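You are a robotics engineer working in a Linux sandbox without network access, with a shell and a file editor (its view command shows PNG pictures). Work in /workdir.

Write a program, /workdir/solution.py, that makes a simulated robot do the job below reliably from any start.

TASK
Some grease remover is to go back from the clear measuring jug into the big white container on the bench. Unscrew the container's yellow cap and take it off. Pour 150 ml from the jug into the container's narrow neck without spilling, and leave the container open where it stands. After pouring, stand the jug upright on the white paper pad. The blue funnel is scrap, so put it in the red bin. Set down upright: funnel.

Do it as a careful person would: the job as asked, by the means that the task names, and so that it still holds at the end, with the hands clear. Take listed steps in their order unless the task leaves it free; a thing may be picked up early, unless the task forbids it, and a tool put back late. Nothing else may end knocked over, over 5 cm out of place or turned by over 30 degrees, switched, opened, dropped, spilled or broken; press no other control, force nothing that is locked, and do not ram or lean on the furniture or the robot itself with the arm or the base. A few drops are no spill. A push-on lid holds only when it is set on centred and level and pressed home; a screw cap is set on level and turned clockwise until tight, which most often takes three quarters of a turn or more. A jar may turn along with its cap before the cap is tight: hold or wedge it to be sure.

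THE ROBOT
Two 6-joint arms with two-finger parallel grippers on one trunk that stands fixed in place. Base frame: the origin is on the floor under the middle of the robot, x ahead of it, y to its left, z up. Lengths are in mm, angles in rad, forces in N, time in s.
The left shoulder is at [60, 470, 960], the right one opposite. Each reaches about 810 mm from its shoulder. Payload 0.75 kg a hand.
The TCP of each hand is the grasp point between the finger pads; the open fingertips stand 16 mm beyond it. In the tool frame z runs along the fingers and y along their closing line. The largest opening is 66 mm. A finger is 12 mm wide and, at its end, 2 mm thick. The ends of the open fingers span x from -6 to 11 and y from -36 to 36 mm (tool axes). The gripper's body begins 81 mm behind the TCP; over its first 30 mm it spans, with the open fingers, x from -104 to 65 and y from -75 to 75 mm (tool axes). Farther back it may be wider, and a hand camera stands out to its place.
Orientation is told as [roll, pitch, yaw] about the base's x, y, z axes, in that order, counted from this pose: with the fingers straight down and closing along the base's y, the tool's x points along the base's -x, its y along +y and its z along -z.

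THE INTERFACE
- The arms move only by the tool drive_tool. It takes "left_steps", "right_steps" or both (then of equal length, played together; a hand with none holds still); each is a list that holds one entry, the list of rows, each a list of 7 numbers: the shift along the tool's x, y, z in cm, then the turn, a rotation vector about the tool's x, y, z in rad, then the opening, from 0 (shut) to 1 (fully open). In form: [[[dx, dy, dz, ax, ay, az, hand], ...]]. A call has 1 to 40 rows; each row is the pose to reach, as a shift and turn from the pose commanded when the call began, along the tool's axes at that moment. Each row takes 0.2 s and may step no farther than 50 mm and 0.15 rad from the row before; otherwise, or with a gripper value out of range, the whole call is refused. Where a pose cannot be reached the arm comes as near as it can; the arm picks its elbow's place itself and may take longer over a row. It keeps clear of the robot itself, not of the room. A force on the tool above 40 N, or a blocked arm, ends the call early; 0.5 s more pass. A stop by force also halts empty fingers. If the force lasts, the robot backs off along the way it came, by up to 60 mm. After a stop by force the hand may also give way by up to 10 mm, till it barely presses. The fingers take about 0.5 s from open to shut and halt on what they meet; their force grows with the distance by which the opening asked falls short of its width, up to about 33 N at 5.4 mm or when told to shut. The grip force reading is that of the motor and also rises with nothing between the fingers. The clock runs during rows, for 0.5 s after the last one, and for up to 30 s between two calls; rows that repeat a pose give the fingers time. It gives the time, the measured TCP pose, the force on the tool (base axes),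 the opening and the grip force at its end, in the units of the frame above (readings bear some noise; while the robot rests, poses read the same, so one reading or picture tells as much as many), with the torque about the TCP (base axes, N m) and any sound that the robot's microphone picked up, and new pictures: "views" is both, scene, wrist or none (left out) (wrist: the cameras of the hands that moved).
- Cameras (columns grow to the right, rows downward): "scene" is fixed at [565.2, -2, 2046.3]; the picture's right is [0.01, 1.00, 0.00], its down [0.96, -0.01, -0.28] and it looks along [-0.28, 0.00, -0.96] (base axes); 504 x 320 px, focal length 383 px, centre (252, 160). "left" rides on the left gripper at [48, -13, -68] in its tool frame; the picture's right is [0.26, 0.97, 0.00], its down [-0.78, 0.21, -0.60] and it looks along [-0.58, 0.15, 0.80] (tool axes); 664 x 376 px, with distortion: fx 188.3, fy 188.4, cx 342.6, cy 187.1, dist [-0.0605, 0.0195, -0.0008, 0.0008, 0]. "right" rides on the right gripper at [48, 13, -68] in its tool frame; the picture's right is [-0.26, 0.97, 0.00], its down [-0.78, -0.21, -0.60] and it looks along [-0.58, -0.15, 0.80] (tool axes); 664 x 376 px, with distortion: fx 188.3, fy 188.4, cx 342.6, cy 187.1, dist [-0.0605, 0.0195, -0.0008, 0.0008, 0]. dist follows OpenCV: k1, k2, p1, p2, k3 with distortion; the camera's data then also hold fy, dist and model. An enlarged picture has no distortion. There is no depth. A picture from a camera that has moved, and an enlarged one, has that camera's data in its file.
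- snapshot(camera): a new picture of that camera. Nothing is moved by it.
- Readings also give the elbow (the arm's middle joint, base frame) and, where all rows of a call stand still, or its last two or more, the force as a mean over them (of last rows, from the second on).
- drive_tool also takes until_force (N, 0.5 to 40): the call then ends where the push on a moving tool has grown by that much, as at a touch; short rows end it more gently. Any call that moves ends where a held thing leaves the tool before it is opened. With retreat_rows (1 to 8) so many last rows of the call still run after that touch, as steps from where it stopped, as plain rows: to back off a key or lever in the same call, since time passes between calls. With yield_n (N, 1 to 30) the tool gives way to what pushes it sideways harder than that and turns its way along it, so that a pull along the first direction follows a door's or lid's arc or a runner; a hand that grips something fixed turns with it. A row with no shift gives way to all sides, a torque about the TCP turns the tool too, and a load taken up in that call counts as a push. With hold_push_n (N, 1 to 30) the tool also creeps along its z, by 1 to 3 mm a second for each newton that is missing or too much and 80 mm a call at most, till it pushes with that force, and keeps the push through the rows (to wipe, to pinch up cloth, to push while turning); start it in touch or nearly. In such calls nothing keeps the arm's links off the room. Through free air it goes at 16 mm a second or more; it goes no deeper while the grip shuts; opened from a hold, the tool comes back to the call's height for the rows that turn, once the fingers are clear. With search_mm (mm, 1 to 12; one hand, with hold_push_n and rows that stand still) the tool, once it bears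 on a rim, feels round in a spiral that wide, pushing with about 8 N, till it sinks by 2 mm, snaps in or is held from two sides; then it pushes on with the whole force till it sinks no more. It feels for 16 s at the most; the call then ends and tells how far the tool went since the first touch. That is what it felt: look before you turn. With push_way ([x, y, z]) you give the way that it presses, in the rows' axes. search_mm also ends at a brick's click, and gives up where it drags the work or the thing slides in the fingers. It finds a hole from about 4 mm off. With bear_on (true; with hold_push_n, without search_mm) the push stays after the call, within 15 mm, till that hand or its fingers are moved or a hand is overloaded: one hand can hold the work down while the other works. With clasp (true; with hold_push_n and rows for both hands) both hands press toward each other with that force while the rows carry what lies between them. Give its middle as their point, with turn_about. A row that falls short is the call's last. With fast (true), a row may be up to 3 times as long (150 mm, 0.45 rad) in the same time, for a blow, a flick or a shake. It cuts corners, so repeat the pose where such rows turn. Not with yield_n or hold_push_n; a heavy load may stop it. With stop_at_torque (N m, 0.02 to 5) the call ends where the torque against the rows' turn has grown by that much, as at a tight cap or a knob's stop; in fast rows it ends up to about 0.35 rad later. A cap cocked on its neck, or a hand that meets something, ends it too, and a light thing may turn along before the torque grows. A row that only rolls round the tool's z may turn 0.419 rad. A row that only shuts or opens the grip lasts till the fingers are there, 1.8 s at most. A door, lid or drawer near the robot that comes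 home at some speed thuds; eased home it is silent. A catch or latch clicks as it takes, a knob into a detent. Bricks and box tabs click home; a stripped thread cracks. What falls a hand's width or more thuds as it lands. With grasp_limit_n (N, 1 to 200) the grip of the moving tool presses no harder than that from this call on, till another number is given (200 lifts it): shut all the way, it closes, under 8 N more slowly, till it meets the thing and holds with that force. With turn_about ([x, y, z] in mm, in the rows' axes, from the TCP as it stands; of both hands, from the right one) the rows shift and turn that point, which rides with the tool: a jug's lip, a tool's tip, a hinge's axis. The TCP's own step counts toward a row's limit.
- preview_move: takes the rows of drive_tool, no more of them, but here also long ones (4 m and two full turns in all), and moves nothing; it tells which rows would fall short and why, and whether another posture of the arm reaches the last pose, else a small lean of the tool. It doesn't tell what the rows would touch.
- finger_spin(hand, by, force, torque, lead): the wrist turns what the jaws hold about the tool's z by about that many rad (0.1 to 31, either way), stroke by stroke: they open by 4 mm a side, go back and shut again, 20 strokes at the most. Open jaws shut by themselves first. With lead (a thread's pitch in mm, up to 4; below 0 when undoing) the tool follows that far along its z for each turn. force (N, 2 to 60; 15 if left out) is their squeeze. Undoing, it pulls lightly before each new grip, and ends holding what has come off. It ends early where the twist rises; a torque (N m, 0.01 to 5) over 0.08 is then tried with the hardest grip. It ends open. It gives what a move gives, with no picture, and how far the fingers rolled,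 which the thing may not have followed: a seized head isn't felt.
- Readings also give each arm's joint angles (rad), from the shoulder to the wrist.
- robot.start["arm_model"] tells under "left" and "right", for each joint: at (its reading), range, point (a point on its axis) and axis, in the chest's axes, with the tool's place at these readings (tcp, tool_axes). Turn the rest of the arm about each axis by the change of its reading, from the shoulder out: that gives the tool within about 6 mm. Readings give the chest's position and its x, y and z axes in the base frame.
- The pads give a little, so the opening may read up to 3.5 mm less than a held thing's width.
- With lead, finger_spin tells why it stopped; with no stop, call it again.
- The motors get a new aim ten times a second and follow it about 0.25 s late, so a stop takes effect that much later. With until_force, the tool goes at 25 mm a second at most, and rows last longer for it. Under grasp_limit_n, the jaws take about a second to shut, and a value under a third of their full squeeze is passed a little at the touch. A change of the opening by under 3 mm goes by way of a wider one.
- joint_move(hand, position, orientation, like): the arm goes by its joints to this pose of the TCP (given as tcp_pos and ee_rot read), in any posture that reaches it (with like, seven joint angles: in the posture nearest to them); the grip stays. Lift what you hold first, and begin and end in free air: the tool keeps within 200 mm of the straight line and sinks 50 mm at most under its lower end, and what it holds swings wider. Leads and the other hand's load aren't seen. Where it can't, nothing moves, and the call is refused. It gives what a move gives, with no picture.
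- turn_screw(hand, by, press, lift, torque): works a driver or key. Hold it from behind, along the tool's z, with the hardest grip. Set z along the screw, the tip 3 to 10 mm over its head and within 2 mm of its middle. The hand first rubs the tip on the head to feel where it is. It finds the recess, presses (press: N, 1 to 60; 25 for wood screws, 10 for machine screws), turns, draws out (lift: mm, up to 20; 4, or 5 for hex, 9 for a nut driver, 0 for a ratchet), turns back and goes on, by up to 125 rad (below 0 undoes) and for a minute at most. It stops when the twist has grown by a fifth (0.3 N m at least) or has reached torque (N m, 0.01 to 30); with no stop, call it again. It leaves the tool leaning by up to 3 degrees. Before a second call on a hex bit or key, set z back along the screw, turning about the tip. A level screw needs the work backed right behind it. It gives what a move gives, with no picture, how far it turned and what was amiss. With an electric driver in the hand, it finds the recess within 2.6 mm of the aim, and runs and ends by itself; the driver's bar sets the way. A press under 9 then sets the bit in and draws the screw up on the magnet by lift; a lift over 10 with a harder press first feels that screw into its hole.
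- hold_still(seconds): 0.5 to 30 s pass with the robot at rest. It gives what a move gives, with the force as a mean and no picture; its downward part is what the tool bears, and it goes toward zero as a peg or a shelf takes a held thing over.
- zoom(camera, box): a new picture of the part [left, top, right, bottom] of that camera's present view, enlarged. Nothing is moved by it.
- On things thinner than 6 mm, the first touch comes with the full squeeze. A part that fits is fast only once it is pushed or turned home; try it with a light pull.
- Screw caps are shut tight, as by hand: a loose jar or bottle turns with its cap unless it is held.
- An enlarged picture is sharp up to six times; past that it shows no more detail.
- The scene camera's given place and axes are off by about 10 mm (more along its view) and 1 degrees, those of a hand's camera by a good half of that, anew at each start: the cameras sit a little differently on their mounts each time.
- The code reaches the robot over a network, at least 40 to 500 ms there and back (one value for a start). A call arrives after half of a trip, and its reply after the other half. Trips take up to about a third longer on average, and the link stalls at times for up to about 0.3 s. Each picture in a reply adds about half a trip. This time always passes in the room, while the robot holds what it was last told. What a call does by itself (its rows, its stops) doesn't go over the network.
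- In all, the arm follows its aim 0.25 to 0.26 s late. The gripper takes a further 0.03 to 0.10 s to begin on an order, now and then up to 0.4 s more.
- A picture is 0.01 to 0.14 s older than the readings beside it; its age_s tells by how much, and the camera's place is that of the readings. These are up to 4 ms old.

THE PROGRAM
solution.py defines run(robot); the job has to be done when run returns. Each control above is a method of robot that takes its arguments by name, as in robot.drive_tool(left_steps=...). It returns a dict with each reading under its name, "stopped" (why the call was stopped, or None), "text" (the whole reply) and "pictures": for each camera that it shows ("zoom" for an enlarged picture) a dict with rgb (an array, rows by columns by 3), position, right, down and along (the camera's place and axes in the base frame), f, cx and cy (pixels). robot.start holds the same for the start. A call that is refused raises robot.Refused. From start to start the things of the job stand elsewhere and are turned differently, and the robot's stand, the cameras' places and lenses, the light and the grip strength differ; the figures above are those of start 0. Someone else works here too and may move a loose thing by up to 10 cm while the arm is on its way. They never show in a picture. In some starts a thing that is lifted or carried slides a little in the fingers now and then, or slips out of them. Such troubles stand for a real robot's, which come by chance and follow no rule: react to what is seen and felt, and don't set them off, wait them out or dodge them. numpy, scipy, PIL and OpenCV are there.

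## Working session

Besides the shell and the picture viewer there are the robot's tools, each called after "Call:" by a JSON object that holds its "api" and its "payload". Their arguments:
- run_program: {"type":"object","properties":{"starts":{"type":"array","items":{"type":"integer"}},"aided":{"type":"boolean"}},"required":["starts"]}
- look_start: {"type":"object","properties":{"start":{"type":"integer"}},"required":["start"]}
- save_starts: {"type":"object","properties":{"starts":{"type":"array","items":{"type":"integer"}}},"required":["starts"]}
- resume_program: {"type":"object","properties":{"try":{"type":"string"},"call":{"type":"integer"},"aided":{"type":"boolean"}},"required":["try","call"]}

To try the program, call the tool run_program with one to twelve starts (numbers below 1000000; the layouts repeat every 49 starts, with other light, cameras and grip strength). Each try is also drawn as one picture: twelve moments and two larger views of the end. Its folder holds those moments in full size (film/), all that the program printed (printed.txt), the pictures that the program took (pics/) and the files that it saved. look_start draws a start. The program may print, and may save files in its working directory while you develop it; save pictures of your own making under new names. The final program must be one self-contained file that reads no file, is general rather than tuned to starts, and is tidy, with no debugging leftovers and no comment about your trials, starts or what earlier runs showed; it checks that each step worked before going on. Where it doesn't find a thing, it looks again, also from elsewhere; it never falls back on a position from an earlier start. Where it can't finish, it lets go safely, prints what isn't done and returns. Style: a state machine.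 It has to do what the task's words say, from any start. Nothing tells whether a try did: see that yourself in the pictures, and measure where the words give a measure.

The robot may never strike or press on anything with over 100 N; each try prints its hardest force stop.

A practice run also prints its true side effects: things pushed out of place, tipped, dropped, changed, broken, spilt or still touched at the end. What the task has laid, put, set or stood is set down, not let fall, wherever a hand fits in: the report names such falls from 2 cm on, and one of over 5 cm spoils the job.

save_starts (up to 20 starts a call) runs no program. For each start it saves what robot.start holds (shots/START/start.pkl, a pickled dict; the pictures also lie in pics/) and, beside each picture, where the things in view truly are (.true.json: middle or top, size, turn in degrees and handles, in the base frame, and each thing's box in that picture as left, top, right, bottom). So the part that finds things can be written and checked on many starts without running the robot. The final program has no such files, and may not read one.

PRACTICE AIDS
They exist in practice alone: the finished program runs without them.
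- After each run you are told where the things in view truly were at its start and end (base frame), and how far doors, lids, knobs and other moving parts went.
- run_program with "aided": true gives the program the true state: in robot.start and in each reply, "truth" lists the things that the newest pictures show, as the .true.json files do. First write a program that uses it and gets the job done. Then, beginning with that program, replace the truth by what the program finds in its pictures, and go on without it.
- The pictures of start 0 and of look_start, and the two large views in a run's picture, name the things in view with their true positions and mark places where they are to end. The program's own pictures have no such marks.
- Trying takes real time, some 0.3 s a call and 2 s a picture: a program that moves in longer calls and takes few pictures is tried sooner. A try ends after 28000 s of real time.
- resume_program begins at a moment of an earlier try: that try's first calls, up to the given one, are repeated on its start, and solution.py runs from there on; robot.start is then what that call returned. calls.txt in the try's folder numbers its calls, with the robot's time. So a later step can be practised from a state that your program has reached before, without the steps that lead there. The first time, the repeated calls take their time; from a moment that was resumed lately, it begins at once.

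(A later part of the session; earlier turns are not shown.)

```bash
cd /workdir; cat src/j_job.py
```

```text
# ---------------------------------------------------------------- the state machine

TASKS = {"open": "the cap is not off the container", "pour": f"{AMOUNT:.0f} ml are not poured",
         "stand": "the jug is not on the pad", "scrap": "the funnel is not upright in the bin"}
WIDTHS = {"container": (17, 29), "cap": (41, 51), "jug": (4, 14), "bow": (15, 25), "funnel": (2, 18)}
EMPTY = 0.5
OVERVIEWS = [("right", (330, -330, 1250), (450, -250, BENCH)), ("left", (330, 330, 1250), (450, 200, BENCH))]
UNSCREWED, THREAD_RISE, CAP_PULL = 5.1, 0.6, 18.0
SHORTFALL = 8.0
STEEP_BIASES = (8.0, 10.0, 15.0)  # the level reads some ml too low in a steeply tilted jug; each top-up allows for more
ATTEMPTS = 5


class Job:
    """Each state is a method that does one step, checks it and names the next state."""

    def __init__(self, robot):
        self.room = Room()
        self.link = Link(robot, self.room)
        self.arms = {side: Arm(self.link, side) for side in OTHER}
        self.eyes = Eyes(self.link)
        self.done, self.failures, self.task = set(), dict.fromkeys([*TASKS, None], 0), "open"
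        self.holder = self.turner = None
        self.origins = {}
        self.turned, self.poured, self.full = 0.0, 0.0, None

    # ------------------------------------------------------------ shared steps

    def need(self, *names):
        for name in names:
            if name not in self.room.poses():
                raise Setback(f"the {name} was not found")

    def park(self, side):
        """Takes an arm out of the way. An empty hand first opens and draws back from whatever it is at."""
        arm = self.arms[side]
        if arm.load:
            arm.set_out(waiting_places(self.room, side), "hold the load aside")
            return
        if np.abs(arm.q - PARK).max() < 0.1:
            return
        if arm.opening == 0:
            arm.grip(min(1.0, (arm.width + 24) / 66))
        if self.room.gaps(side, arm.q[None], arm.opening).min() < 12:
            ways = (trace(side, line(arm.pose, shifted(backed(arm.pose, back), UP * up)), arm.q)
                    for back, up in ((65, 0), (55, 25), (35, 45), (0, 50)))
            ways = [Q for Q in ways if Q is not None and np.abs(np.diff(Q, axis=0)).max() < 1]
            if ways:
                arm.follow(max(ways, key=lambda Q: np.minimum(self.room.gaps(side, Q, arm.opening).min(1), 10).mean()), STEADY)
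        arm.travel(PARK)

    def seek(self, name, *shapes):
        """Looks for a thing from above, then with the hands' cameras. Gives the shape in which it shows."""
        known = self.room.things.get(name)
        for camera, eye, target in [("scene", None, None)] + OVERVIEWS:
            if camera != "scene":
                if self.arms[camera].load:
                    continue
                self.arms[camera].travel(ik(camera, gaze(camera, np.array(eye, float), np.array(target), 0))[0])
            found = self.eyes.find(camera, shapes, known)
            if camera != "scene":
                self.park(camera)
            if found:
                self.room.things[name] = found[1]
                return found[0]
        self.room.things.pop(name, None)
        return None

    def close_in(self, plan, name, opening, look, vantage=None, sure=0.25):
        """Goes to a grasp once a sure look agrees with the one before; look(guess, reach) gives the score and the thing's pose.

        The hand looks from where the plan begins, then from just behind the grasp or from the vantage, a pose in the thing's frame.
        """
        arm, guess = self.arms[plan.side], self.room.things[name]
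        arm.travel(plan.path[0], opening)
        score, T = look(guess, 18.0)
        if score > 0.35 and apart(guess @ plan.grip, T @ plan.grip) > 22:
            arm.move(shifted(arm.pose, (T @ plan.grip - guess @ plan.grip)[:3, 3]))
            score, T = look(T, 10.0)
        for reach in (9.0, 7.0, 7.0, 7.0) if score > 0.35 else ():
            if vantage is None:
                arm.move(backed(T @ plan.grip, 75))
                arm.settle(backed(T @ plan.grip, 45))
            else:
                arm.move(T @ vantage)
            guess, (score, T) = T, look(T, reach)
            if score < 0.22:
                break
            if score > sure and apart(guess @ plan.grip, T @ plan.grip) < 12:
                arm.settle(backed(T @ plan.grip, 45))
                arm.settle(T @ plan.grip)
                return T
        raise Setback(f"the {name} is not where it was")

    def clasp(self, arm, part):
        arm.grip(0.0)
        self.check_grip(arm, part)

    def check_grip(self, arm, part):
        if not WIDTHS[part][0] < arm.width < WIDTHS[part][1]:
            raise Setback(f"the {arm.side} hand does not have the {part}")

    def check_load(self, arm):
        if arm.width < EMPTY:
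            raise Setback(f"the {arm.side} hand has lost the {arm.load.name}")

    def pick_up(self, arm, load, T, height):
        """Lifts the thing that stands at T."""
        del self.room.things[load.name]
        arm.load, self.origins[load.name] = load, T
        arm.move(shifted(T @ load.grip, UP * height), pace=GENTLE, free=False)
        self.check_load(arm)

    def let_go(self, arm, opening):
        name, at = arm.load.name, self.room.poses()[arm.load.name]
        self.room.things[name], arm.load = pose([*at[:2, 3], BENCH], rotz(yaw_of(at))), None
        arm.grip(opening)

    def see_load_over(self, arm, under, T):
        """Looks from above at the thing under the load and at the load, which is thought to be at T.

        Corrects how the load is thought to lie in the hand, and gives where it is.
        """
        name, place = arm.load.name, self.room.things[under]
        self.check_load(arm)
        score, seen_place = self.eyes.examine("scene", under, place, yaws=(0,))
        enough = np.interp(self.failures[self.task], [0, 3], [0.85, 0.4])  # each setback was followed by a clear look at it
        if score < enough * LOOKS[under].good or apart(seen_place, place) > 15 or twist(seen_place, place) > 0.12:
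            raise Setback(f"the {under} is not where it was")
        for by in np.vstack([np.zeros(3), ring(35, 0, 5)]):
            score, seen = self.eyes.examine("scene", name, shifted(T, by), yaws=(0,))
            if score > 0.85 * LOOKS[name].good:
                at = pose(seen[:3, 3] + place[:3, 3] - seen_place[:3, 3], self.room.poses()[name][:3, :3])
                arm.load = arm.load._replace(grip=inverse(at) @ arm.pose)
                return at
        raise Setback(f"the {name} does not show over the {under}")

    # ------------------------------------------------------------ states

    def survey(self):
        """Parks the arms, the empty one first, finds all things anew and sees what is done."""
        for side in sorted(OTHER, key=lambda side: bool(self.room.loads[side])):
            self.park(side)
        self.eyes.look_over()
        held = {load.name for load in self.room.loads.values() if load}
        is_open = self.seek("container", "container", "open container") == "open container"
        self.done = {"open"} if is_open and "cap" not in held else set()
        for name in ("jug", "pad", "funnel", "bin") + ("cap",) * ("open" in self.done):
            if name not in held:
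                self.seek(name, name)
        if self.poured > AMOUNT - SHORTFALL:
            self.done.add("pour")
        for task, name, under, half_sizes in (("stand", "jug", "pad", (35, 18)), ("scrap", "funnel", "bin", (30, 75))):
            if {name, under} <= set(self.room.things):
                at = carry(inverse(self.room.things[under]), self.room.things[name][:3, 3])
                self.done |= {task} if np.all(np.abs(at[:2]) < half_sizes) else set()
        return "choose"

    def choose(self):
        """The next state, by what the hands hold and by what is still to do."""
        open_tasks = [task for task in TASKS if task not in self.done and self.failures[task] < ATTEMPTS]
        if "open" not in self.done:
            open_tasks = [task for task in open_tasks if task not in ("pour", "stand")]
        held = next((load.name for load in self.room.loads.values() if load), None)
        task = next(iter(open_tasks), None)
        if task != self.task:
            self.task, self.room.whim = task, 0.0
        if held:
            return {("cap", "open"): "lay_cap", ("jug", "pour"): "pour", ("jug", "stand"): "stand_jug",
                    ("funnel", "scrap"): "bin_funnel"}.get((held, self.task), "put_back")
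        return {"open": "hold_container", "pour": "take_jug", "stand": "take_jug", "scrap": "take_funnel", None: "end"}[self.task]

    def hold_container(self):
        self.need("container")
        plan = plan_opening(self.room)
        self.holder, self.turner = self.arms[plan.side], self.arms[OTHER[plan.side]]
        self.close_in(plan, "container", BAR_OPENING,
                      lambda T, reach: self.eyes.refine(plan.side, "container's end", T, np.array([50.0, 0, 215]), 100, reach))
        self.clasp(self.holder, "container")
        return "unscrew_cap"

    def unscrew_cap(self):
        """Turns the cap stroke by stroke.

        The arm's readings are off by another amount at each end of a stroke; a stroke in the air measures this drift.
        """
        arm = self.turner
        plan = best(strokes(self.room, arm.side), "turn the cap")
        R = (self.room.things["container"] @ plan.grip)[:3, :3]
        cap = carry(self.room.things["container"], UP * CAP_SEAT)
        arm.travel(plan.path[0], 1.0)

        def look(reach):
            score, T = self.eyes.refine(arm.side, "cap", pose(cap), UP * 11, 45 + reach, reach)
            if score < 0.5:
                raise Setback("the cap is not where it was")
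            return carry(T, UP * 11) - UP * 11

        cap = look(14.0)
        air = stroke_poses(hovering(pose(cap + UP * CAP_GRIP, R)), cap, plan.extra)
        arm.settle(air[0])
        arm.follow(arm.path(air), TURNING)
        at_end = look(14.0)
        arm.follow(arm.path(air[::-1]))
        cap = look(6.0)
        drift = at_end - cap
        for _ in np.arange(0, 2 * UNSCREWED, plan.extra):
            grasp = pose(cap + UP * CAP_GRIP, R)
            arm.settle(grasp)
            self.clasp(arm, "cap")
            self.check_grip(self.holder, "container")
            arc = stroke_poses(grasp, cap, plan.extra)
            arc = [shifted(T, t * (drift + UP * THREAD_RISE * plan.extra)) for T, t in zip(arc, np.linspace(0, 1, len(arc)))]
            arm.follow(arm.path(arc), TURNING, free=False)
            self.check_grip(arm, "cap")
            self.turned += plan.extra
            if self.turned >= UNSCREWED and self.lift_cap(arm, arc[-1]):
                arm.load = Load("cap", shifted(grasp, -cap), 1.2)
                self.origins["cap"] = arc[-1] @ inverse(arm.load.grip)
                return "release_container"
            arm.grip(1.0)
            arm.follow(arm.path(arc[::-1]), free=False)
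            cap = look(6.0)
        raise Setback("the cap does not come off")

    def lift_cap(self, arm, T):
        """Pulls lightly, then a little more; a cap that is free comes along."""
        before = arm.pose[2, 3]
        for height in (18, 25, 32):
            arm.move(shifted(T, UP * height), pace=GENTLE, free=False)
            if arm.pose[2, 3] - before > 9:
                arm.move(shifted(T, UP * 32), shifted(backed(T, 15), UP * 40), pace=GENTLE, free=False)
                self.check_grip(arm, "cap")
                return True
            if self.link.readings[arm.side + "_ft_force"][2] < -CAP_PULL:
                break
        arm.move(shifted(T, UP * 5), pace=GENTLE, free=False)
        return False

    def release_container(self):
        self.park(self.holder.side)
        return "lay_cap"

    def lay_cap(self):
        arm = self.turner
        plan = arm.set_out(cap_places(self.room, arm.side, self.eyes.bare), "lay the cap down")
        self.check_load(arm)
        arm.lower(fk(arm.side, plan.path[-1]), -3.0)
        self.let_go(arm, 0.9)
        return "survey"

    def take_jug(self):
        self.need("container", "jug", "pad")
        grasps = ranked(handle_grasps(self.room))
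        plans = ranked(jug_jobs(self.room)) if self.task == "pour" else grasps
        if not plans or (grasps[0].cost > 6 and ranked(jug_turns(self.room))):
            return "swivel_jug"
        arm, readings = self.arms["right"], []

        def look(T, reach):
            score, T, ml = self.eyes.gauge(T, reach)
            readings.append((score, ml))
            self.room.ml = max(readings)[1]
            return score, T

        J = self.close_in(plans[0], "jug", HANDLE_OPENING, look, JUG_NEAR_LOOK, sure=0.42)
        self.clasp(arm, "jug")
        self.pick_up(arm, Load("jug", sagged(plans[0].grip), JUG_CARRY_TILT), J, 60)
        return "choose"

    def swivel_jug(self):
        """Turns the standing jug by its handle till the handle is easy to take."""
        plan, arm = best(jug_turns(self.room), "take the jug"), self.arms["right"]
        J = self.close_in(plan, "jug", BOW_OPENING,
                          lambda T, reach: self.eyes.refine("right", "jug", T, np.array([20.0, 0, 125]), 85 + reach, reach),
                          overlooking(plan.grip, 175))
        self.clasp(arm, "bow")
        arm.follow(arm.path(stroke_poses(fk("right", arm.goal), carry(J, UP * 131), plan.extra)), STEADY, free=False)
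        self.room.things["jug"] = self.room.things["jug"] @ pose([0, 0, 0], rotz(plan.extra))
        self.failures[self.task] += 0.5
        return "survey"

    def pour(self):
        self.need("container")
        arm = self.arms["right"]
        plan = best(pours(self.room, arm.load, arm.q), "pour")
        azimuth, lookout = plan.extra
        self.arms["left"].travel(lookout)
        pour = Pour(self.eyes, arm, self.arms["left"], azimuth, self.room.ml)
        arm.travel(plan.path[0])
        self.check_load(arm)
        try:
            pour.see_neck()
            pour.see_jug(WIDE, WIDE)
            pour.measure()
            self.full = self.full or pour.ml
            for bias in STEEP_BIASES:
                if self.full - pour.ml < AMOUNT - SHORTFALL:
                    pour.dispense(self.full - AMOUNT - bias)
                    pour.measure()
        finally:
            self.room.ml, self.poured = pour.ml, (self.full or pour.ml) - pour.ml
            arm.load = arm.load._replace(grip=pose(arm.load.grip[:3, 3], pour.grip[:3, :3]))
        if self.poured < AMOUNT - SHORTFALL:
            raise Setback("too little has been poured")
        self.done.add("pour")
        self.park("left")
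        return "choose"

    def stand_jug(self):
        self.need("pad")
        arm = self.arms["right"]
        plan = arm.set_out(jug_places(self.room, arm.load, arm.q), "stand the jug on the pad")
        arm.settle(shifted(plan.extra @ arm.load.grip, UP * 50))
        self.see_load_over(arm, "pad", self.room.poses()["jug"])
        for allowed in (9, 12, 15):
            arm.lower(plan.extra @ arm.load.grip)
            if apart(self.see_load_over(arm, "pad", plan.extra), plan.extra) < allowed:
                break
            arm.move(shifted(arm.pose, UP * 35), pace=GENTLE, free=False)
        else:
            raise Setback("the jug does not come down on the middle of the pad")
        self.let_go(arm, HANDLE_OPENING)
        arm.move(backed(arm.pose, 60))
        self.failures["stand"] += 1
        return "survey"

    def take_funnel(self):
        self.need("funnel", "bin")
        plan, arm = best(funnel_jobs(self.room), "take the funnel"), self.arms["left"]
        F = self.close_in(plan, "funnel", SPOUT_OPENING, lambda T, reach: self.eyes.refine("left", "funnel", T, UP * 45, 90, reach))
        self.clasp(arm, "funnel")
        self.pick_up(arm, Load("funnel", plan.grip, 0.8), F, 40)
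        return "choose"

    def bin_funnel(self):
        self.need("bin")
        arm = self.arms["left"]
        plan = arm.set_out(funnel_places(self.room, arm.load, arm.q), "put the funnel in the bin")
        self.see_load_over(arm, "bin", self.room.poses()["funnel"])
        for F in plan.extra[:3]:
            for _ in range(4):
                arm.settle(F @ arm.load.grip)
                miss = self.see_load_over(arm, "bin", self.room.poses()["funnel"])[:3, 3] - F[:3, 3]
                if np.all(np.abs(miss @ self.room.things["bin"][:3, :2]) < (4, 9)):
                    break
            else:
                raise Setback("the funnel does not come to rest over the bin")
        arm.move(*(F @ arm.load.grip for F in plan.extra[3:5]), pace=GENTLE)
        arm.lower(plan.extra[-1] @ arm.load.grip)
        self.let_go(arm, 0.4)
        arm.move(shifted(backed(arm.pose, 30), UP * 20))
        self.failures["scrap"] += 1
        return "survey"

    def put_back(self):
        """Sets a load down where it was taken from."""
        arm = next(arm for arm in self.arms.values() if arm.load)
        T = self.origins[arm.load.name] @ arm.load.grip
        paths = traces(arm.side, line(shifted(T, UP * 60), T))
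        arm.set_out((Plan(np.abs(Q[0] - arm.q).max(), arm.side, T, Q) for Q in paths), "put the load back")
        arm.lower(T)
        self.let_go(arm, min(1.0, (arm.width + 24) / 66))
        return "survey"

    def recover(self, trouble):
        """Counts a setback and forgets a load that has left the hand."""
        print(f"Setback: {trouble}")
        self.failures[self.task] += 1
        self.room.whim = min(self.room.whim + 1.5, 4.0)
        for arm in self.arms.values():
            if arm.load and arm.width < EMPTY:
                self.let_go(arm, 0.5)
        return "survey" if self.failures[self.task] < 2 * ATTEMPTS else "end"

    def report(self):
        for task, complaint in TASKS.items():
            if task not in self.done:
                print(f"Not done: {complaint}")
        for side, load in self.room.loads.items():
            if load:
                print(f"Not done: the {side} hand found no safe place for the {load.name} and keeps it")
        print(f"Poured {self.poured:.0f} ml")


def run(robot):
    job = Job(robot)
    state = "survey"
    for _ in range(150):
        try:
            state = getattr(job, state)()
        except (Setback, ValueError) as trouble:
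            state = job.recover(trouble)
        if state == "end":
            break
    job.report()
```

```bash
cd /workdir; cat src/g_arm.py src/h_eyes.py
```

```text
# ---------------------------------------------------------------- driving the arms

PLAY = np.array([0.005, 0.011, 0.008, 0.006, 0.006, 0.006])
BRISK, TURNING, STEADY, GENTLE = (25, 0.11), (20, 0.08), (20, 0.06), (10, 0.04)  # mm and rad a row


class Link:
    """The robot's controls; keeps the newest readings and the arms' joint angles in the room."""

    def __init__(self, robot, room):
        self.robot, self.room, self.readings = robot, room, {}
        self.take(robot.start)

    def take(self, reply):
        self.readings.update(reply)
        for side in OTHER:
            self.room.joints[side] = np.delete(np.array(self.readings[side + "_joint angles"], float), 2)
        return reply

    def call(self, control, **arguments):
        try:
            return self.take(getattr(self.robot, control)(**arguments))
        except self.robot.Refused as refusal:
            raise Setback(f"{control} was refused: {refusal}") from refusal

    def tool_pose(self, side):
        R = Rotation.from_euler("xyz", self.readings[side + "_ee_rot"]).as_matrix() @ R_DOWN
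        return pose(self.readings[side + "_tcp_pos"], R)


class Arm:
    """One soft arm. Its aim leads the wanted joint angles by their sag and by the play that friction causes."""

    def __init__(self, link, side):
        self.link, self.room, self.side = link, link.room, side
        self.opening = 1.0
        self.rebase()

    def rebase(self):
        self.command, self.exact = self.link.tool_pose(self.side), False
        self.aim = self.goal = self.q
        self.sag, self.slack = np.zeros(6), np.zeros(6)

    def synchronise(self):
        """A move by the joints makes the commanded pose known exactly, which rows that pass a straight wrist need."""
        T, self.exact = fk(self.side, self.aim), True
        self.link.call("joint_move", hand=self.side, position=T[:3, 3].tolist(), like=np.insert(self.aim, 2, 0).tolist(),
                       orientation=Rotation.from_matrix(T[:3, :3] @ R_DOWN).as_euler("xyz").tolist())
        self.command = T

    @property
    def q(self):
        return self.room.joints[self.side]

    @property
    def pose(self):
        return fk(self.side, self.q)

    @property
    def width(self):
        return self.link.readings[self.side + "_width"]

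    @property
    def load(self):
        return self.room.loads[self.side]

    @load.setter
    def load(self, load):
        self.room.loads[self.side] = load

    def drive(self, aims):
        for first in range(0, len(aims), 30):
            chunk = aims[first:first + 30]
            poses = chain(self.side, chunk)[2]
            rows = [[*D[:3, 3] / 10, *rotvec(D[:3, :3]), self.opening] for D in inverse(self.command) @ poses]
            reply = self.link.call("drive_tool", **{self.side + "_steps": [np.array(rows).tolist()]})
            self.command, self.aim = poses[-1], chunk[-1]
            self.exact &= "out of reach" not in reply["text"]
            if reply["stopped"] or apart(self.pose, self.command) > 75 or twist(self.pose, self.command) > 0.22:
                self.rebase()
                raise Setback(f"the {self.side} arm did not get through: {reply['stopped'] or 'it fell short'}")

    def follow(self, path, pace=BRISK, free=True):
        """Follows a joint path. free: the arm now rests in free air, so that what it lags by is its sag."""
        play = PLAY * ([1, 1.5, 1.2, 1, 1, 1] if self.load and self.load.name == "jug" else 1)
        if free:
            lag = self.aim - self.q - play * self.slack
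            if abs(self.q[4]) < 0.2:  # the two rolls of a straight wrist share one axis
                lag[[3, 5]] = lag[[3, 5]].mean()
            self.sag, self.goal = np.clip(lag, -0.07, 0.07), self.q
        Q = resampled(self.side, np.vstack([self.goal, path]), *pace)
        aims = [self.aim]
        for step, q in zip(np.diff(Q, axis=0), Q[1:]):
            self.slack = np.clip(self.slack + 1.5 * step / play, -1, 1)
            aims.append(np.clip(q + self.sag + play * self.slack, Q_LO + 0.01, Q_HI - 0.01))
        self.goal = Q[-1]
        self.drive(resampled(self.side, np.array(aims), *pace)[1:])

    def path(self, poses):
        """The joint path through the poses, unless one is out of reach or the wrist would have to swing over."""
        Q = trace(self.side, poses, self.goal)
        if Q is not None:
            ends = np.vstack([self.goal, Q])
            corners, middles = (chain(self.side, rows)[2][:, :3, 3] for rows in (ends, (ends[1:] + ends[:-1]) / 2))
            if np.linalg.norm(middles - (corners[1:] + corners[:-1]) / 2, axis=1).max() < 15:
                return Q
        raise Setback(f"the {self.side} arm can't reach that far")

    def move(self, *corners, pace=STEADY, free=True):
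        self.follow(self.path(line(self.pose if free else fk(self.side, self.goal), *corners)[1:]), pace, free)

    def settle(self, T):
        """Goes to T. The wrist alone, which sticks least, takes out what is left across the fingers' direction."""
        for k in range(3):
            miss = carry(inverse(self.pose), T[:3, 3])
            if abs(miss[2]) < 3.5 and np.linalg.norm(miss) < 8 and (k or twist(self.pose, T) < 0.04):
                break
            self.move(T)
        for _ in range(2):
            across = np.cross(self.pose[:3, 2], T[:3, 3] - self.pose[:3, 3])
            if np.linalg.norm(across) > 2.5:
                self.move(swung(self.pose, backed(self.pose, HAND)[:3, 3], across / HAND), pace=GENTLE)

    def travel(self, goal, opening=None):
        """Goes round everything to the joint angles; an empty hand takes the opening on the way.

        An arm that does not get through goes back a little; if it met something, later routes run higher.
        """
        if not self.exact:
            self.synchronise()
        path = self.room.route(self.side, goal, self.width / 66 if opening is None else max(opening, self.width / 66))
        self.opening = self.opening if opening is None else opening
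        try:
            self.follow(path, STEADY if self.load else BRISK)
        except Setback:
            self.room.headroom += 40 * bool(self.link.readings["stopped"])
            reached = np.abs(path - self.q).max(1).argmin()
            self.follow(path[:reached + 1][::-1][:4], GENTLE)
            raise

    def set_out(self, plans, what):
        """Travels to the beginning of the best plan to which a free way leads, and gives that plan."""
        for plan in ranked(plans)[:6]:
            with contextlib.suppress(NoWay):
                self.travel(plan.path[0])
                return plan
        raise Setback(f"no way to {what}")

    def grip(self, opening):
        self.opening = opening
        self.drive(np.array([self.aim] * 3))

    def lower(self, T, press=3.0):
        """Goes down toward T and on, till the arm falls behind and pushes because its load rests on something.

        Then it eases off, so that its aim lies only press mm too deep.
        """
        def lag_and_push(height, free):
            self.move(shifted(T, UP * height), pace=GENTLE, free=free)
            return np.array([self.pose[2, 3] - T[2, 3] - height, self.link.readings[self.side + "_ft_force"][2]])

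        lag_and_push(40, True)
        idle = lag_and_push(30, True)
        for height in range(26, -36, -4):
            lag, push = lag_and_push(height, False) - idle
            if lag > 8 or (lag > 1.5 and push > 5):
                lag_and_push(height + lag - press, False)
                return
        raise Setback("nothing bears the load")


# ---------------------------------------------------------------- looking

HIDDEN_BY = {"pad": ("jug",), "bin": ("container", "funnel")}
HAND_PARTS = [box((-37, 67), (-76, 76), (-70, -105)), box((-115, 40), (-38, 38), (-100, -200))]


class Eyes:
    """The three cameras. Those on the hands are set right by the fingers, the overhead one by the robot's stand."""

    def __init__(self, link):
        self.link, self.room = link, link.room
        self.lenses = dict(link.readings["pictures"])
        self.gains = {camera: grey_gains(picture["rgb"]) for camera, picture in self.lenses.items()}
        self.overview = self.lenses["scene"]
        self.mounts = {"scene": self.overhead_mount(), **{side: self.hand_mount(side) for side in OTHER}}

    def overhead_mount(self):
        C = camera_pose(self.overview)
        model = lambda x: carry(moved(np.eye(4), x, C[:3, 3]), STAND.points), STAND.curves, STAND.weights
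        score, x = best_fit(View(self.overview, C, self.gains["scene"]), model, np.zeros(6), [8, 8, 12, 0.015, 0.015, 0.015], 120,
                            (16, 10, 6, 4, 3, 2))
        return inverse(moved(np.eye(4), x * (score > 0.3), C[:3, 3])) @ C

    def hand_mount(self, side):
        T, C = self.link.tool_pose(side), camera_pose(self.lenses[side])
        view = View(self.lenses[side], C, self.gains[side])
        score, x = best_fit(view, finger_model(T), np.zeros(6), [6, 6, 6, 0.01, 0.01, 0.01], 16)
        return inverse(T @ moved(np.eye(4), x * (score > 0.6), LENS["left"])) @ C

    def view(self, camera, picture):
        carrier = np.eye(4) if camera == "scene" else fk(camera, self.room.joints[camera])
        return View(picture, carrier @ self.mounts[camera], self.gains[camera])

    def snapshot(self, camera):
        return self.view(camera, self.link.call("snapshot", camera=camera)["pictures"][camera])

    def look_over(self):
        self.overview = self.link.call("snapshot", camera="scene")["pictures"]["scene"]

    def zoom(self, camera, point, radius):
        wide = self.view(camera, self.lenses[camera])
        uv = wide.project(point + radius * np.vstack([wide.R.T[:2], -wide.R.T[:2]]))
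        low = np.clip(uv.min(0), 0, wide.size - 24)
        frame = [round(edge) for edge in (*low, *np.clip(uv.max(0), low + 24, wide.size))]
        return self.view(camera, self.link.call("zoom", camera=camera, box=frame)["pictures"]["zoom"])

    def covers(self, camera, view, name):
        """The outlines of what may hide the thing: fingers, hands and forearms, and what stands on it or beside it."""
        solids = []
        for side in OTHER if camera == "scene" else [camera]:
            elbow, wrist, T = (a[0] for a in chain(side, self.room.joints[side]))
            width = self.link.readings[side + "_width"]
            roots = [box((-22, 25), (sign * width / 2, sign * (width / 2 + 26)), (-50,)) for sign in (1, -1)]
            solids += [carry(T, np.vstack(finger)) for finger in zip(fingers(width), roots)]
            if camera == "scene":
                solids += [carry(T, part) for part in HAND_PARTS] + [np.vstack([ball(wrist, 42), ball(elbow, 42)])]
        others = self.room.things if name == "pad" else self.room.poses()  # the pad shows through a jug that hovers over it
        solids += [carry(T, SHAPES[thing].points) for thing, T in others.items() if thing in HIDDEN_BY.get(name, ())]
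        return [uv[hull(uv)[:, 0]] for uv in map(view.project, solids)]

    def examine(self, camera, name, guess, yaws=None):
        """Enlarges the place of the guess and fits the thing there; again, if it lies off the middle."""
        look = LOOKS[name]
        for _ in range(2):
            view = self.zoom(camera, carry(guess, UP * look.height), look.frame)
            score, T = locate(view, name, guess, look.yaws if yaws is None else yaws, self.covers(camera, view, name), self.room.ml)
            if apart(T, guess) < 25 or score < 0.7 * look.good:
                break
            guess = T
        return score, T

    def find(self, camera, shapes, known=None):
        """The shape in which a thing shows, and its pose, or None. It is sought first where it was, then all over the picture."""
        def guesses():
            yield from [] if known is None else [known]
            view = self.view(camera, self.overview) if camera == "scene" else self.snapshot(camera)
            yield from itertools.chain(*zip(*(spots(view, shape, 4) for shape in shapes)))

        lead, found = 0.0, None
        for guess in guesses():
            for shape in shapes:
                score, T = self.examine(camera, shape, guess)
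                if score - LOOKS[shape].good > lead:
                    lead, found = score - LOOKS[shape].good, (shape, T)
            if lead > 0.1:
                break
        return found

    def refine(self, side, name, guess, pivot, radius, reach):
        """The score and the pose of a thing as the hand's camera sees it, about reach from the guess at most."""
        view = self.zoom(side, carry(guess, pivot), radius)
        spread = [reach] * 3 + [0.05, 0.05, 0.05 * (name != "cap"), 30 * (name == "jug")]
        score, x = best_fit(view, shape_model(name, guess, pivot), [0] * 6 + [self.room.ml], spread, round(2 * reach),
                            (40, 24, 16, 10, 6, 4, 3, 2), self.covers(side, view, name))
        return score, moved(guess, x, pivot)

    def gauge(self, guess, reach):
        """The score, the pose and the content of the standing jug, as the right camera sees it from the side."""
        view = self.zoom("right", carry(guess, [22, 0, 70]), 108 + reach)
        spread = [max(reach, 15)] * 3 + [0.05, 0.05, 0.08, 20]
        score, x = best_fit(view, jug_model(guess, view.p), [0] * 6 + [self.room.ml], spread, 160,
                            (40, 24, 16, 10, 10, 6, 6, 4, 3, 2), self.covers("right", view, "jug"))
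        return score, moved(guess, x, JUG_MIDDLE), x[6]

    def bare(self, points):
        """For points of the bench: was all round them plain, and as bright as most of it, in the last overview?"""
        view = self.view("scene", self.overview)
        uv = view.project(points[:, None] + np.vstack([ring(r, 0, 16) for r in (8, 20, 32, 44)]))
        colours = np.log(sample(cv2.blur(view.image, (2, 2)), uv) + 25)
        level = np.median(colours, axis=(1, 2))
        return (np.ptp(colours, axis=1).max(1) < 0.25) & view.inside(uv).all(1) & (level > np.percentile(level, 75) - 0.35)
```

```bash
cd /workdir; cat src/a_base.py src/e_room.py; cat dev/ed.py
```

```text
"""Pours 150 ml from the measuring jug back into the container, then puts the jug and the funnel away.

The overhead camera finds the things and the hand cameras refine each grasp, both by fitting outlines of known
shapes. One hand holds the container while the other unscrews the cap. The right hand pours while the left
hand's camera watches the neck, the lip and the liquid from the side. Lengths are in mm, angles in rad.
"""
import contextlib
import copy
import itertools
import math
from typing import NamedTuple

import cv2
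import numpy as np
from scipy.optimize import brentq, least_squares
from scipy.spatial.transform import Rotation

AMOUNT = 150.0
BENCH = 800.0
CAP_SEAT, MOUTH_HEIGHT, PAD_TOP, BIN_FLOOR = 264.0, 266.0, 9.0, 4.0
UP = np.array([0.0, 0.0, 1.0])
OTHER = {"left": "right", "right": "left"}
RANDOM = np.random.default_rng(0)


class Setback(Exception):
    """A step did not work; the state machine looks again and tries anew."""


class NoWay(Setback):
    """No free way leads to a pose; nothing has moved."""


# ---------------------------------------------------------------- geometry

def unit(v):
    return np.asarray(v, float) / np.linalg.norm(v)


def rotz(a):
    c, s = math.cos(a), math.sin(a)
    return np.array([[c, -s, 0], [s, c, 0], [0, 0, 1.0]])


def roty(a):
    c, s = math.cos(a), math.sin(a)
    return np.array([[c, 0, s], [0, 1.0, 0], [-s, 0, c]])


def turn(vector):
    return cv2.Rodrigues(np.asarray(vector, float))[0]


def rotvec(R):
    return Rotation.from_matrix(R).as_rotvec()


def heading(a):
    return np.array([math.cos(a), math.sin(a), 0.0])


def wrap(a):
    return (a + math.pi) % (2 * math.pi) - math.pi


def pose(p, R=np.eye(3)):
    T = np.eye(4)
    T[:3, :3], T[:3, 3] = R, p
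    return T


def inverse(T):
    return pose(-T[:3, 3] @ T[:3, :3], T[:3, :3].T)


def carry(T, points):
    return np.asarray(points, float) @ T[:3, :3].T + T[:3, 3]


def yaw_of(T):
    return math.atan2(T[1, 0], T[0, 0])


def tilt_of(T):
    return math.acos(min(1.0, T[2, 2]))


def apart(A, B):
    return float(np.linalg.norm(A[:3, 3] - B[:3, 3]))


def twist(A, B):
    return float(np.linalg.norm(rotvec(A[:3, :3].T @ B[:3, :3])))


def shifted(T, by):
    return pose(T[:3, 3] + by, T[:3, :3])


def backed(T, distance):
    return shifted(T, -distance * T[:3, 2])


def swung(T, centre, vector):
    """T turned about a point by a rotation vector, both in the base frame."""
    R = turn(vector)
    return pose(centre + R @ (T[:3, 3] - centre), R @ T[:3, :3])


def moved(T, x, pivot):
    """T shifted by x[:3] and turned by x[3:6] about its own point pivot."""
    return shifted(swung(T, carry(T, pivot), x[3:6]), x[:3])


def blend(A, B, t):
    return pose(A[:3, 3] + t * (B[:3, 3] - A[:3, 3]), A[:3, :3] @ turn(t * rotvec(A[:3, :3].T @ B[:3, :3])))


def line(*corners):
    """Poses close together on straight lines through the corners."""
    poses = [corners[0]]
    for A, B in zip(corners, corners[1:]):
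        n = max(1, math.ceil(apart(A, B) / 25), math.ceil(twist(A, B) / 0.15))
        poses += [blend(A, B, (i + 1) / n) for i in range(n)]
    return poses


def ring(r, z, n=48):
    a = np.arange(n) * 2 * math.pi / n
    return np.stack([r * np.cos(a), r * np.sin(a), np.full(n, float(z))], 1)


def box(xs, ys, zs):
    return np.array([[x, y, z] for z in zs for x in xs for y in ys], float)


# ---------------------------------------------------------------- kinematics

R_DOWN = np.diag([-1.0, 1.0, -1.0])
SHOULDER = {"left": np.array([60.0, 470.0, 960.0]), "right": np.array([60.0, -470.0, 960.0])}
MIRROR = {"left": np.array([-1.0, 1, 1, -1, 1, -1]), "right": np.ones(6)}
UPPER, FORE, HAND, CRANK = 305.9, 300.0, 199.7, 0.196
Q_LO = np.array([-3.054, -1.815, 0.035, -3.054, -1.832, -3.054])
Q_HI = np.array([3.054, 1.221, 3.106, 3.054, 2.199, 3.054])
PARK = np.array([-0.7, -0.45, 1.7, 0.0, 1.7, 0.0])
LENS = {"left": np.array([48.0, -13.0, -68.0]), "right": np.array([48.0, 13.0, -68.0])}


def tool(p, azimuth, dip):
    """Fingers that point along azimuth and dip below the level, close level and have the camera underneath."""
    return pose(p, rotz(azimuth) @ roty(dip - math.pi / 2) @ R_DOWN)


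def gaze(side, eye, target, aside=0.0):
    """The tool's pose that has its camera at eye and the target in the picture, clear of the fingers."""
    d = unit(target - eye)
    R = tool(eye, math.atan2(d[1], d[0]) + aside, 0.2 - math.asin(d[2]))[:3, :3]
    return pose(eye - R @ LENS[side], R)


def hinges(angles, i, j):
    R = np.tile(np.eye(3), (len(angles), 1, 1))
    R[:, i, i] = R[:, j, j] = np.cos(angles)
    R[:, j, i], R[:, i, j] = np.sin(angles), -np.sin(angles)
    return R


def chain(side, Q):
    """Elbows, wrists and tool poses for rows of joint angles."""
    q = (np.atleast_2d(Q) * MIRROR[side]).T
    base = hinges(q[0], 0, 1)
    elbow = SHOULDER[side] + (base @ hinges(q[1] + CRANK, 2, 0))[:, :, 2] * UPPER
    fore = base @ hinges(q[1] + q[2], 2, 0)
    wrist = elbow + fore[:, :, 2] * FORE
    T = np.tile(np.eye(4), (len(wrist), 1, 1))
    T[:, :3, :3] = fore @ hinges(q[3], 0, 1) @ hinges(q[4], 2, 0) @ hinges(q[5], 0, 1)
    T[:, :3, 3] = wrist + T[:, :3, 2] * HAND
    return elbow, wrist, T


def outreach(Q):
    """How far the wrist stays from the upright axis of the shoulder, near which the arm loses its way."""
    return (UPPER * np.sin(Q[:, 1] + CRANK) + FORE * np.sin(Q[:, 1] + Q[:, 2])).min()


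def fk(side, q):
    return chain(side, q)[2][0]


def ik(side, T):
    w = T[:3, 3] - T[:3, 2] * HAND - SHOULDER[side]
    c = (w @ w - UPPER ** 2 - FORE ** 2) / (2 * UPPER * FORE)
    if abs(c) > 0.99:
        return []
    bend = math.acos(c)
    q0 = math.atan2(w[1], w[0])
    q1 = math.atan2(math.hypot(w[0], w[1]), w[2]) - math.atan2(FORE * math.sin(bend), UPPER + FORE * c) - CRANK
    W = (rotz(q0) @ roty(q1 + bend + CRANK)).T @ T[:3, :3]
    both = (np.array([q0, q1, bend + CRANK, math.atan2(s * W[1, 2], s * W[0, 2]), s * math.acos(max(-1, min(1, W[2, 2]))),
                      math.atan2(s * W[2, 1], -s * W[2, 0])]) * MIRROR[side] for s in (1, -1))
    return [q for q in both if np.all(q > Q_LO + 0.04) and np.all(q < Q_HI - 0.04)]


def trace(side, poses, near):
    """Joint angles along the poses, each in the posture nearest to the one before; None if out of reach."""
    Q = []
    for T in poses:
        options = ik(side, T)
        if not options:
            return None
        near = min(options, key=lambda q: np.abs(q - near).sum())
        Q.append(near)
    return np.array(Q)


def traces(side, poses):
    """The joint paths along the poses, one for each posture of the wrist."""
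    return [Q for Q in (trace(side, poses, q) for q in ik(side, poses[0])) if Q is not None]


def resampled(side, Q, stride, swing):
    """The joint path in even steps, none of which takes the tool farther than stride or a joint than swing."""
    fine = np.vstack([np.linspace(a, b, int(np.abs(b - a).max() / 0.04) + 2)[:-1] for a, b in zip(Q, Q[1:])] + [Q[-1]])
    T = chain(side, fine)[2]
    spin = np.linalg.norm(np.diff(T[:, :3, :3], axis=0), axis=(1, 2)) / math.sqrt(2)
    size = np.max([np.linalg.norm(np.diff(T[:, :3, 3], axis=0), axis=1) / stride, spin / swing,
                   (np.abs(np.diff(fine, axis=0)) / np.maximum(swing, [0, 0, 0, 0.11, 0, 0.11])).max(1)], axis=0)
    s = np.append(0, np.cumsum(size + 1e-9))
    even = np.linspace(0, s[-1], math.ceil(s[-1]) + 1)
    return np.stack([np.interp(even, s, joint) for joint in fine.T], 1)


# ---------------------------------------------------------------- obstacles and routes

# Blocks stand on the bench: name, middle x and y, half sizes, corner radius and height, in the thing's frame.
BLOCKS = {
    "container": [("body", 0, 0, 92, 64, 34, 135), ("body", -45, 0, 47, 64, 34, 220), ("body", 0, 0, 26, 64, 3, 222),
                  ("body", -22, 0, 54, 46, 25, 243), ("bar", 57, 0, 32, 12, 10, 243), ("neck", 0, 0, 24, 24, 24, 286)],
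    "jug": [("jug", 0, 0, 59, 59, 59, 145), ("jug", -55, 0, 15, 15, 15, 145), ("handle", 78, 0, 22, 11, 3, 142)],
    "bin": [("bin", -71, 0, 3, 114, 0, 125), ("bin", 71, 0, 3, 114, 0, 125), ("bin", 0, 110, 73, 5, 0, 125),
            ("bin", 0, -114, 73, 5, 0, 76), ("gauge", 250, 10, 150, 60, 20, 230), ("conveyor", 270, 482, 300, 108, 0, 115)],
    "funnel": [("funnel", 0, 0, 58, 58, 58, 14), ("funnel", 0, 0, 42, 42, 42, 35), ("funnel", 0, 0, 26, 26, 26, 55),
               ("funnel", 66, 0, 12, 12, 12, 6), ("spout", 0, 0, 9, 9, 9, 125)],
    "pad": [("pad", 0, 0, 74, 53, 0, 9)],
    "cap": [("cap", 0, 0, 24, 24, 24, 26)],
}
FIXED = [("bench", 700, 0, 510, 1500, 0, 0), ("stand", -100, 0, 290, 800, 0, 35)] + [
    ("stand", 60, y, r, r, r, top) for y in (-470, 470) for r, top in ((100, 60), (68, 225))]


def balls(points, radius):
    return np.column_stack([points, np.full(len(points), float(radius))])


def hand_balls(opening):
    fingers = [balls(box(xs, (-33 * opening - r, 33 * opening + r), (z,)), r) for xs, z, r in (
        ((0, 8), 14, 2), ((-7, 10), 0, 4), ((-12, 0, 15), -20, 8), ((-16, 2, 20), -42, 12), ((-10, 12), -66, 12))]
    return np.vstack(fingers + [balls(box((-23, 18), (-64, -32, 0, 32, 64), (-90,)), 14),
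                                balls(box((53,), (-14, 14), (-76, -90)), 14),
                                balls(box((-60, -90), (-10, 10), (-122,)), 25),
                                balls(box((0,), (0,), (-130, -165, -200)), 40)])


LOAD_BALLS = {
    "jug": balls(np.vstack([ring(jug_wall(z) - 8, z, 14) for z in (8, 40, 72, 104, 136)] + [[[-62, 0, 138]]]), 8),
    "funnel": balls(np.vstack([ring(53.5, 4, 28), ring(32, 32, 10), [[73, 0, 4], [66, 7, 4], [66, -7, 4]]]), 4),
    "cap": balls(ring(13, 11, 6), 11),
}


class Load(NamedTuple):
    """A thing in a hand: its name, the tool's pose in the thing's frame, and how far it may tilt on the way."""
    name: str
    grip: np.ndarray
    tilt: float = math.pi


def short_of(value, wanted, scale):
    return float((np.maximum(wanted - np.asarray(value), 0) ** 2).sum()) / scale ** 2


def grows(gaps, rate, enough):
    """Do the gaps along a path grow at that rate from both of its ends, till they are wide enough?"""
    way = np.arange(len(gaps))[:, None] * rate - 3
    return np.all(gaps >= np.minimum(np.minimum(gaps[0] + way, gaps[-1] + way[::-1]), enough))


class Room:
    """Where the things stand, how the arms are posed and what they hold."""

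    def __init__(self):
        self.things = {}
        self.joints = {side: PARK for side in OTHER}
        self.loads = {side: None for side in OTHER}
        self.ml = 310.0  # what the jug is thought to hold
        self.headroom = 135.0
        self.whim = 0.0  # the random part of a plan's cost, by which a new attempt differs from one that failed

    def poses(self):
        """The poses of the things, those in the hands included."""
        held = {load.name: fk(side, self.joints[side]) @ inverse(load.grip) for side, load in self.loads.items() if load}
        return {**self.things, **held}

    def supposing(self, side=None, q=None, **things):
        """A copy with an arm posed otherwise, or with things put elsewhere or (None) taken away."""
        room = copy.copy(self)
        room.things = {name: T for name, T in {**self.things, **things}.items() if T is not None}
        room.joints, room.loads = {**self.joints, **({side: q} if side else {})}, dict(self.loads)
        return room

    def blocks(self, skip):
        far = max([570] + [T[0, 3] + 80 for T in self.things.values()])
        rows = [(*block, 0.0) for block in FIXED + [("equipment", far + 400, 0, 400, 1500, 0, 105)]]
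        for thing, T in self.things.items():
            rows += [(name, *carry(T, [x, y, 0])[:2], *size, yaw_of(T)) for name, x, y, *size in BLOCKS[thing]]
        return np.array([row[1:] for row in rows if row[0] not in skip]).T

    def distances(self, centres, skip=()):
        """From each point to each block."""
        x, y, half_x, half_y, r, top, yaw = self.blocks(skip).astype(np.float32)
        centres = centres.astype(np.float32)
        dx, dy = centres[..., :1] - x, centres[..., 1:2] - y
        a = np.abs(dx * np.cos(yaw) + dy * np.sin(yaw)) - (half_x - r)
        b = np.abs(dy * np.cos(yaw) - dx * np.sin(yaw)) - (half_y - r)
        flat = np.hypot(np.maximum(a, 0), np.maximum(b, 0)) + np.minimum(np.maximum(a, b), 0) - r
        high = centres[..., 2:] - (np.float32(BENCH) + top)
        return np.hypot(np.maximum(flat, 0), np.maximum(high, 0)) + np.minimum(np.maximum(flat, high), 0)

    def body(self, side, Q, opening, load):
        """The arm as balls (middles for each pose, radii): the hand, the forearm, the upper arm and the load."""
        elbow, wrist, T = chain(side, Q)

        def in_hand(b):
            return b[:, :3] @ T[:, :3, :3].transpose(0, 2, 1) + T[:, None, :3, 3], b[:, 3]

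        def link(a, b, shares):
            return a[:, None] + np.array(shares)[:, None] * (b - a)[:, None], np.full(len(shares), 36.0)

        held = LOAD_BALLS[load.name] if load else np.zeros((0, 4))
        held = np.column_stack([carry(inverse(load.grip), held[:, :3]), held[:, 3]]) if load else held
        return (in_hand(hand_balls(opening)), link(wrist, elbow, (0.15, 0.3, 0.45, 0.6, 0.8, 1.0)),
                link(elbow, SHOULDER[side], (0.2, 0.4, 0.6)), in_hand(held))

    def gaps(self, side, Q, opening=1.0, load=None, skip=(), load_skip=()):
        """For each pose the clearances to each block, to the other arm and to the arm's own links."""
        def joined(*parts):
            return np.concatenate([p[0] for p in parts], 1), np.concatenate([p[1] for p in parts])

        def between(a, b):
            d = np.linalg.norm(a[0][:, :, None].astype(np.float32) - b[0][:, None].astype(np.float32), axis=-1)
            return (d - a[1][:, None] - b[1]).min((1, 2))[:, None]

        hand, fore, upper, held = self.body(side, Q, opening, load)
        arm = joined(hand, fore)
        other = joined(*self.body(OTHER[side], self.joints[OTHER[side]], 1.0, self.loads[OTHER[side]]))
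        front = joined((hand[0][:, :-3], hand[1][:-3]), held)
        columns = [(self.distances(arm[0], skip) - arm[1][:, None]).min(1),
                   between(joined(arm, held), other) - 15, between(front, joined(fore, upper)) + 10]
        if load:
            columns.append((self.distances(held[0], load_skip) - held[1][:, None]).min(1))
        return np.hstack(columns)

    def cost(self, side, Q, opening=1.0, load=None, skip=(), load_skip=(), precise=True):
        """How awkward a joint path is: near things or joint limits, with the elbow or the wrist too straight."""
        if Q is None:
            return math.inf
        bend, easy_bend = Q[:, 2].min() - CRANK, 1.3 if load and load.name == "jug" else 1.1
        jump = np.abs(np.diff(Q, axis=0)).max(initial=0)
        if bend < 0.65 or jump > 1.0 or outreach(Q) < 45:
            return math.inf
        gap = self.gaps(side, Q, opening, load, skip, load_skip).min(0)
        if gap.min() < 0:
            return math.inf
        return (short_of(gap, 25, 14) + short_of(gap, 8, 3) + short_of(bend, easy_bend, 0.12) + short_of(-jump, -0.3, 0.3)
                + short_of(np.minimum(Q - Q_LO, Q_HI - Q).min(), 0.3, 0.12) + short_of(outreach(Q), 100, 30)
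                + short_of(np.abs(Q[:, 4]).min(), 0.4, 0.2) * precise + 0.15 * np.abs(Q[:, [3, 5]]).mean()
                + RANDOM.uniform(0, self.whim))

    def route(self, side, goal, opening=1.0):
        """A joint path to the goal that keeps well off everything, high over the bench and a load upright enough."""
        start, load = self.joints[side], self.loads[side]
        A, B = fk(side, start), fk(side, goal)
        least_bend = min(start[2], goal[2], CRANK + 1.3) - 0.02
        least_outreach = min(outreach(np.array([start, goal])), 90) - 5
        found = []
        for attempt in range(900):
            corners = [start]
            for t in ([], [RANDOM.uniform()], [RANDOM.uniform(0, 0.3), RANDOM.uniform(0.7, 1)])[attempt and 1 + attempt % 2]:
                via = backed(shifted(blend(A, B, t), RANDOM.normal(0, 45, 3) + UP * RANDOM.uniform(0, 220)), RANDOM.uniform(0, 80))
                near = start + t * (goal - start)
                Q = trace(side, [via], near)
                if Q is None or (not load and attempt % 3 == 0):
                    Q = [np.clip(near + RANDOM.normal(0, 0.25, 6) + [0, -0.35, 0.1, 0, 0, 0], Q_LO + 0.1, Q_HI - 0.1)]
                corners.append(Q[0])
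            Q = resampled(side, np.array(corners + [goal]), 25, 0.15)
            if Q[:, 2].min() < least_bend or outreach(Q) < least_outreach or (found and len(Q) >= len(found[-1])):
                continue
            T = chain(side, Q)[2]
            if load and np.min((T @ inverse(load.grip))[:, 2, 2]) < math.cos(load.tilt):
                continue
            hand, _, _, held = self.body(side, Q, opening, load)
            height = np.hstack([centres[..., 2] - radii for centres, radii in (hand, held)]).min(1, keepdims=True) - BENCH
            if (grows(height, 10 if attempt < 600 else 2, self.headroom)
                    and grows(self.gaps(side, Q, opening, load), 3, 35 if attempt < 600 else 15)):
                found.append(Q)
            if found and (attempt == 0 or attempt > 120):
                break
        if not found:
            raise NoWay(f"no free way for the {side} arm")
        return found[-1]
import glob
def sub(old,new,n=1):
    hits=[f for f in sorted(glob.glob('/workdir/src/*.py'))+['/workdir/dev/harness.py'] if old in open(f).read()]
    assert len(hits)==1 and (n==0 or open(hits[0]).read().count(old)==n), (hits,old)
    s=open(hits[0]).read(); open(hits[0],'w').write(s.replace(old,new))
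def between(start,end,new):
    hits=[f for f in sorted(glob.glob('/workdir/src/*.py')) if start in open(f).read()]
    assert len(hits)==1,(hits,start)
    s=open(hits[0]).read(); i=s.index(start); j=s.index(end,i+len(start)) if end else len(s); open(hits[0],'w').write(s[:i]+new+s[j:])
```

```bash
cd /workdir; time python3 dev/tsteer.py "[30,33,0]" v
```

```text
30 dip 10 psi 140 cost 5.7 [ 5.13  0.12  2.67 16.45  0.17 -0.02 -0.07  0.05  2.01  0.01]
plan [[-1.61, -0.25, 1.3], [-1.38, -0.19, 0.97], [-1.39, -0.06, 0.78], [-1.57, 0.09, 0.75], [-1.39, 0.19, 0.35]]
real [[-1.97, -0.1, 1.73], [-2.48, -0.04, 1.99], [-2.97, -0.03, 2.21], [-2.93, -0.02, 2.18], [-2.97, -0.03, 2.13], [-2.97, -0.05, 2.05], [-2.97, -0.04, 1.98], [-2.97, -0.05, 2.03], [-2.82, -0.12, 2.58]]
30 dip 18 psi 120 cost 7.6 [ 1.31  0.01  4.66 14.09  0.38 -0.36 -1.02  0.08  0.79  0.  ]
plan [[-1.11, 0.39, 0.9], [-1.28, 0.45, 0.98], [-1.32, 0.63, 0.81], [-1.38, 0.8, 0.64], [-1.42, 0.91, 0.41]]
real [[-0.81, 0.37, 0.61], [-1.03, 0.6, 0.57], [-1.18, 0.83, 0.44], [-1.18, 0.83, 0.44], [-1.21, 0.76, 0.4], [-1.27, 0.67, 0.37], [-1.31, 0.62, 0.31], [-1.23, 1.05, 0.29], [-0.81, 0.41, 0.62]]
30 lip 5.1 tilt 0.12 roll 5.3 head 16.5 swing 0.38 q4 -0.00 lim -0.07 back 0.3 2.7 cpu 0.006
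33 lip 4.3 tilt 0.14 roll 4.5 head 9.6 swing 0.55 q4 -0.02 lim -0.70 back 0.2 4.1 cpu 0.005
0 lip 3.7 tilt 0.02 roll 4.6 head 9.4 swing 0.31 q4 -0.07 lim -0.75 back 0.3 3.4 cpu 0.004
real	0m3.682s
user	0m3.773s
sys	0m0.068s
```

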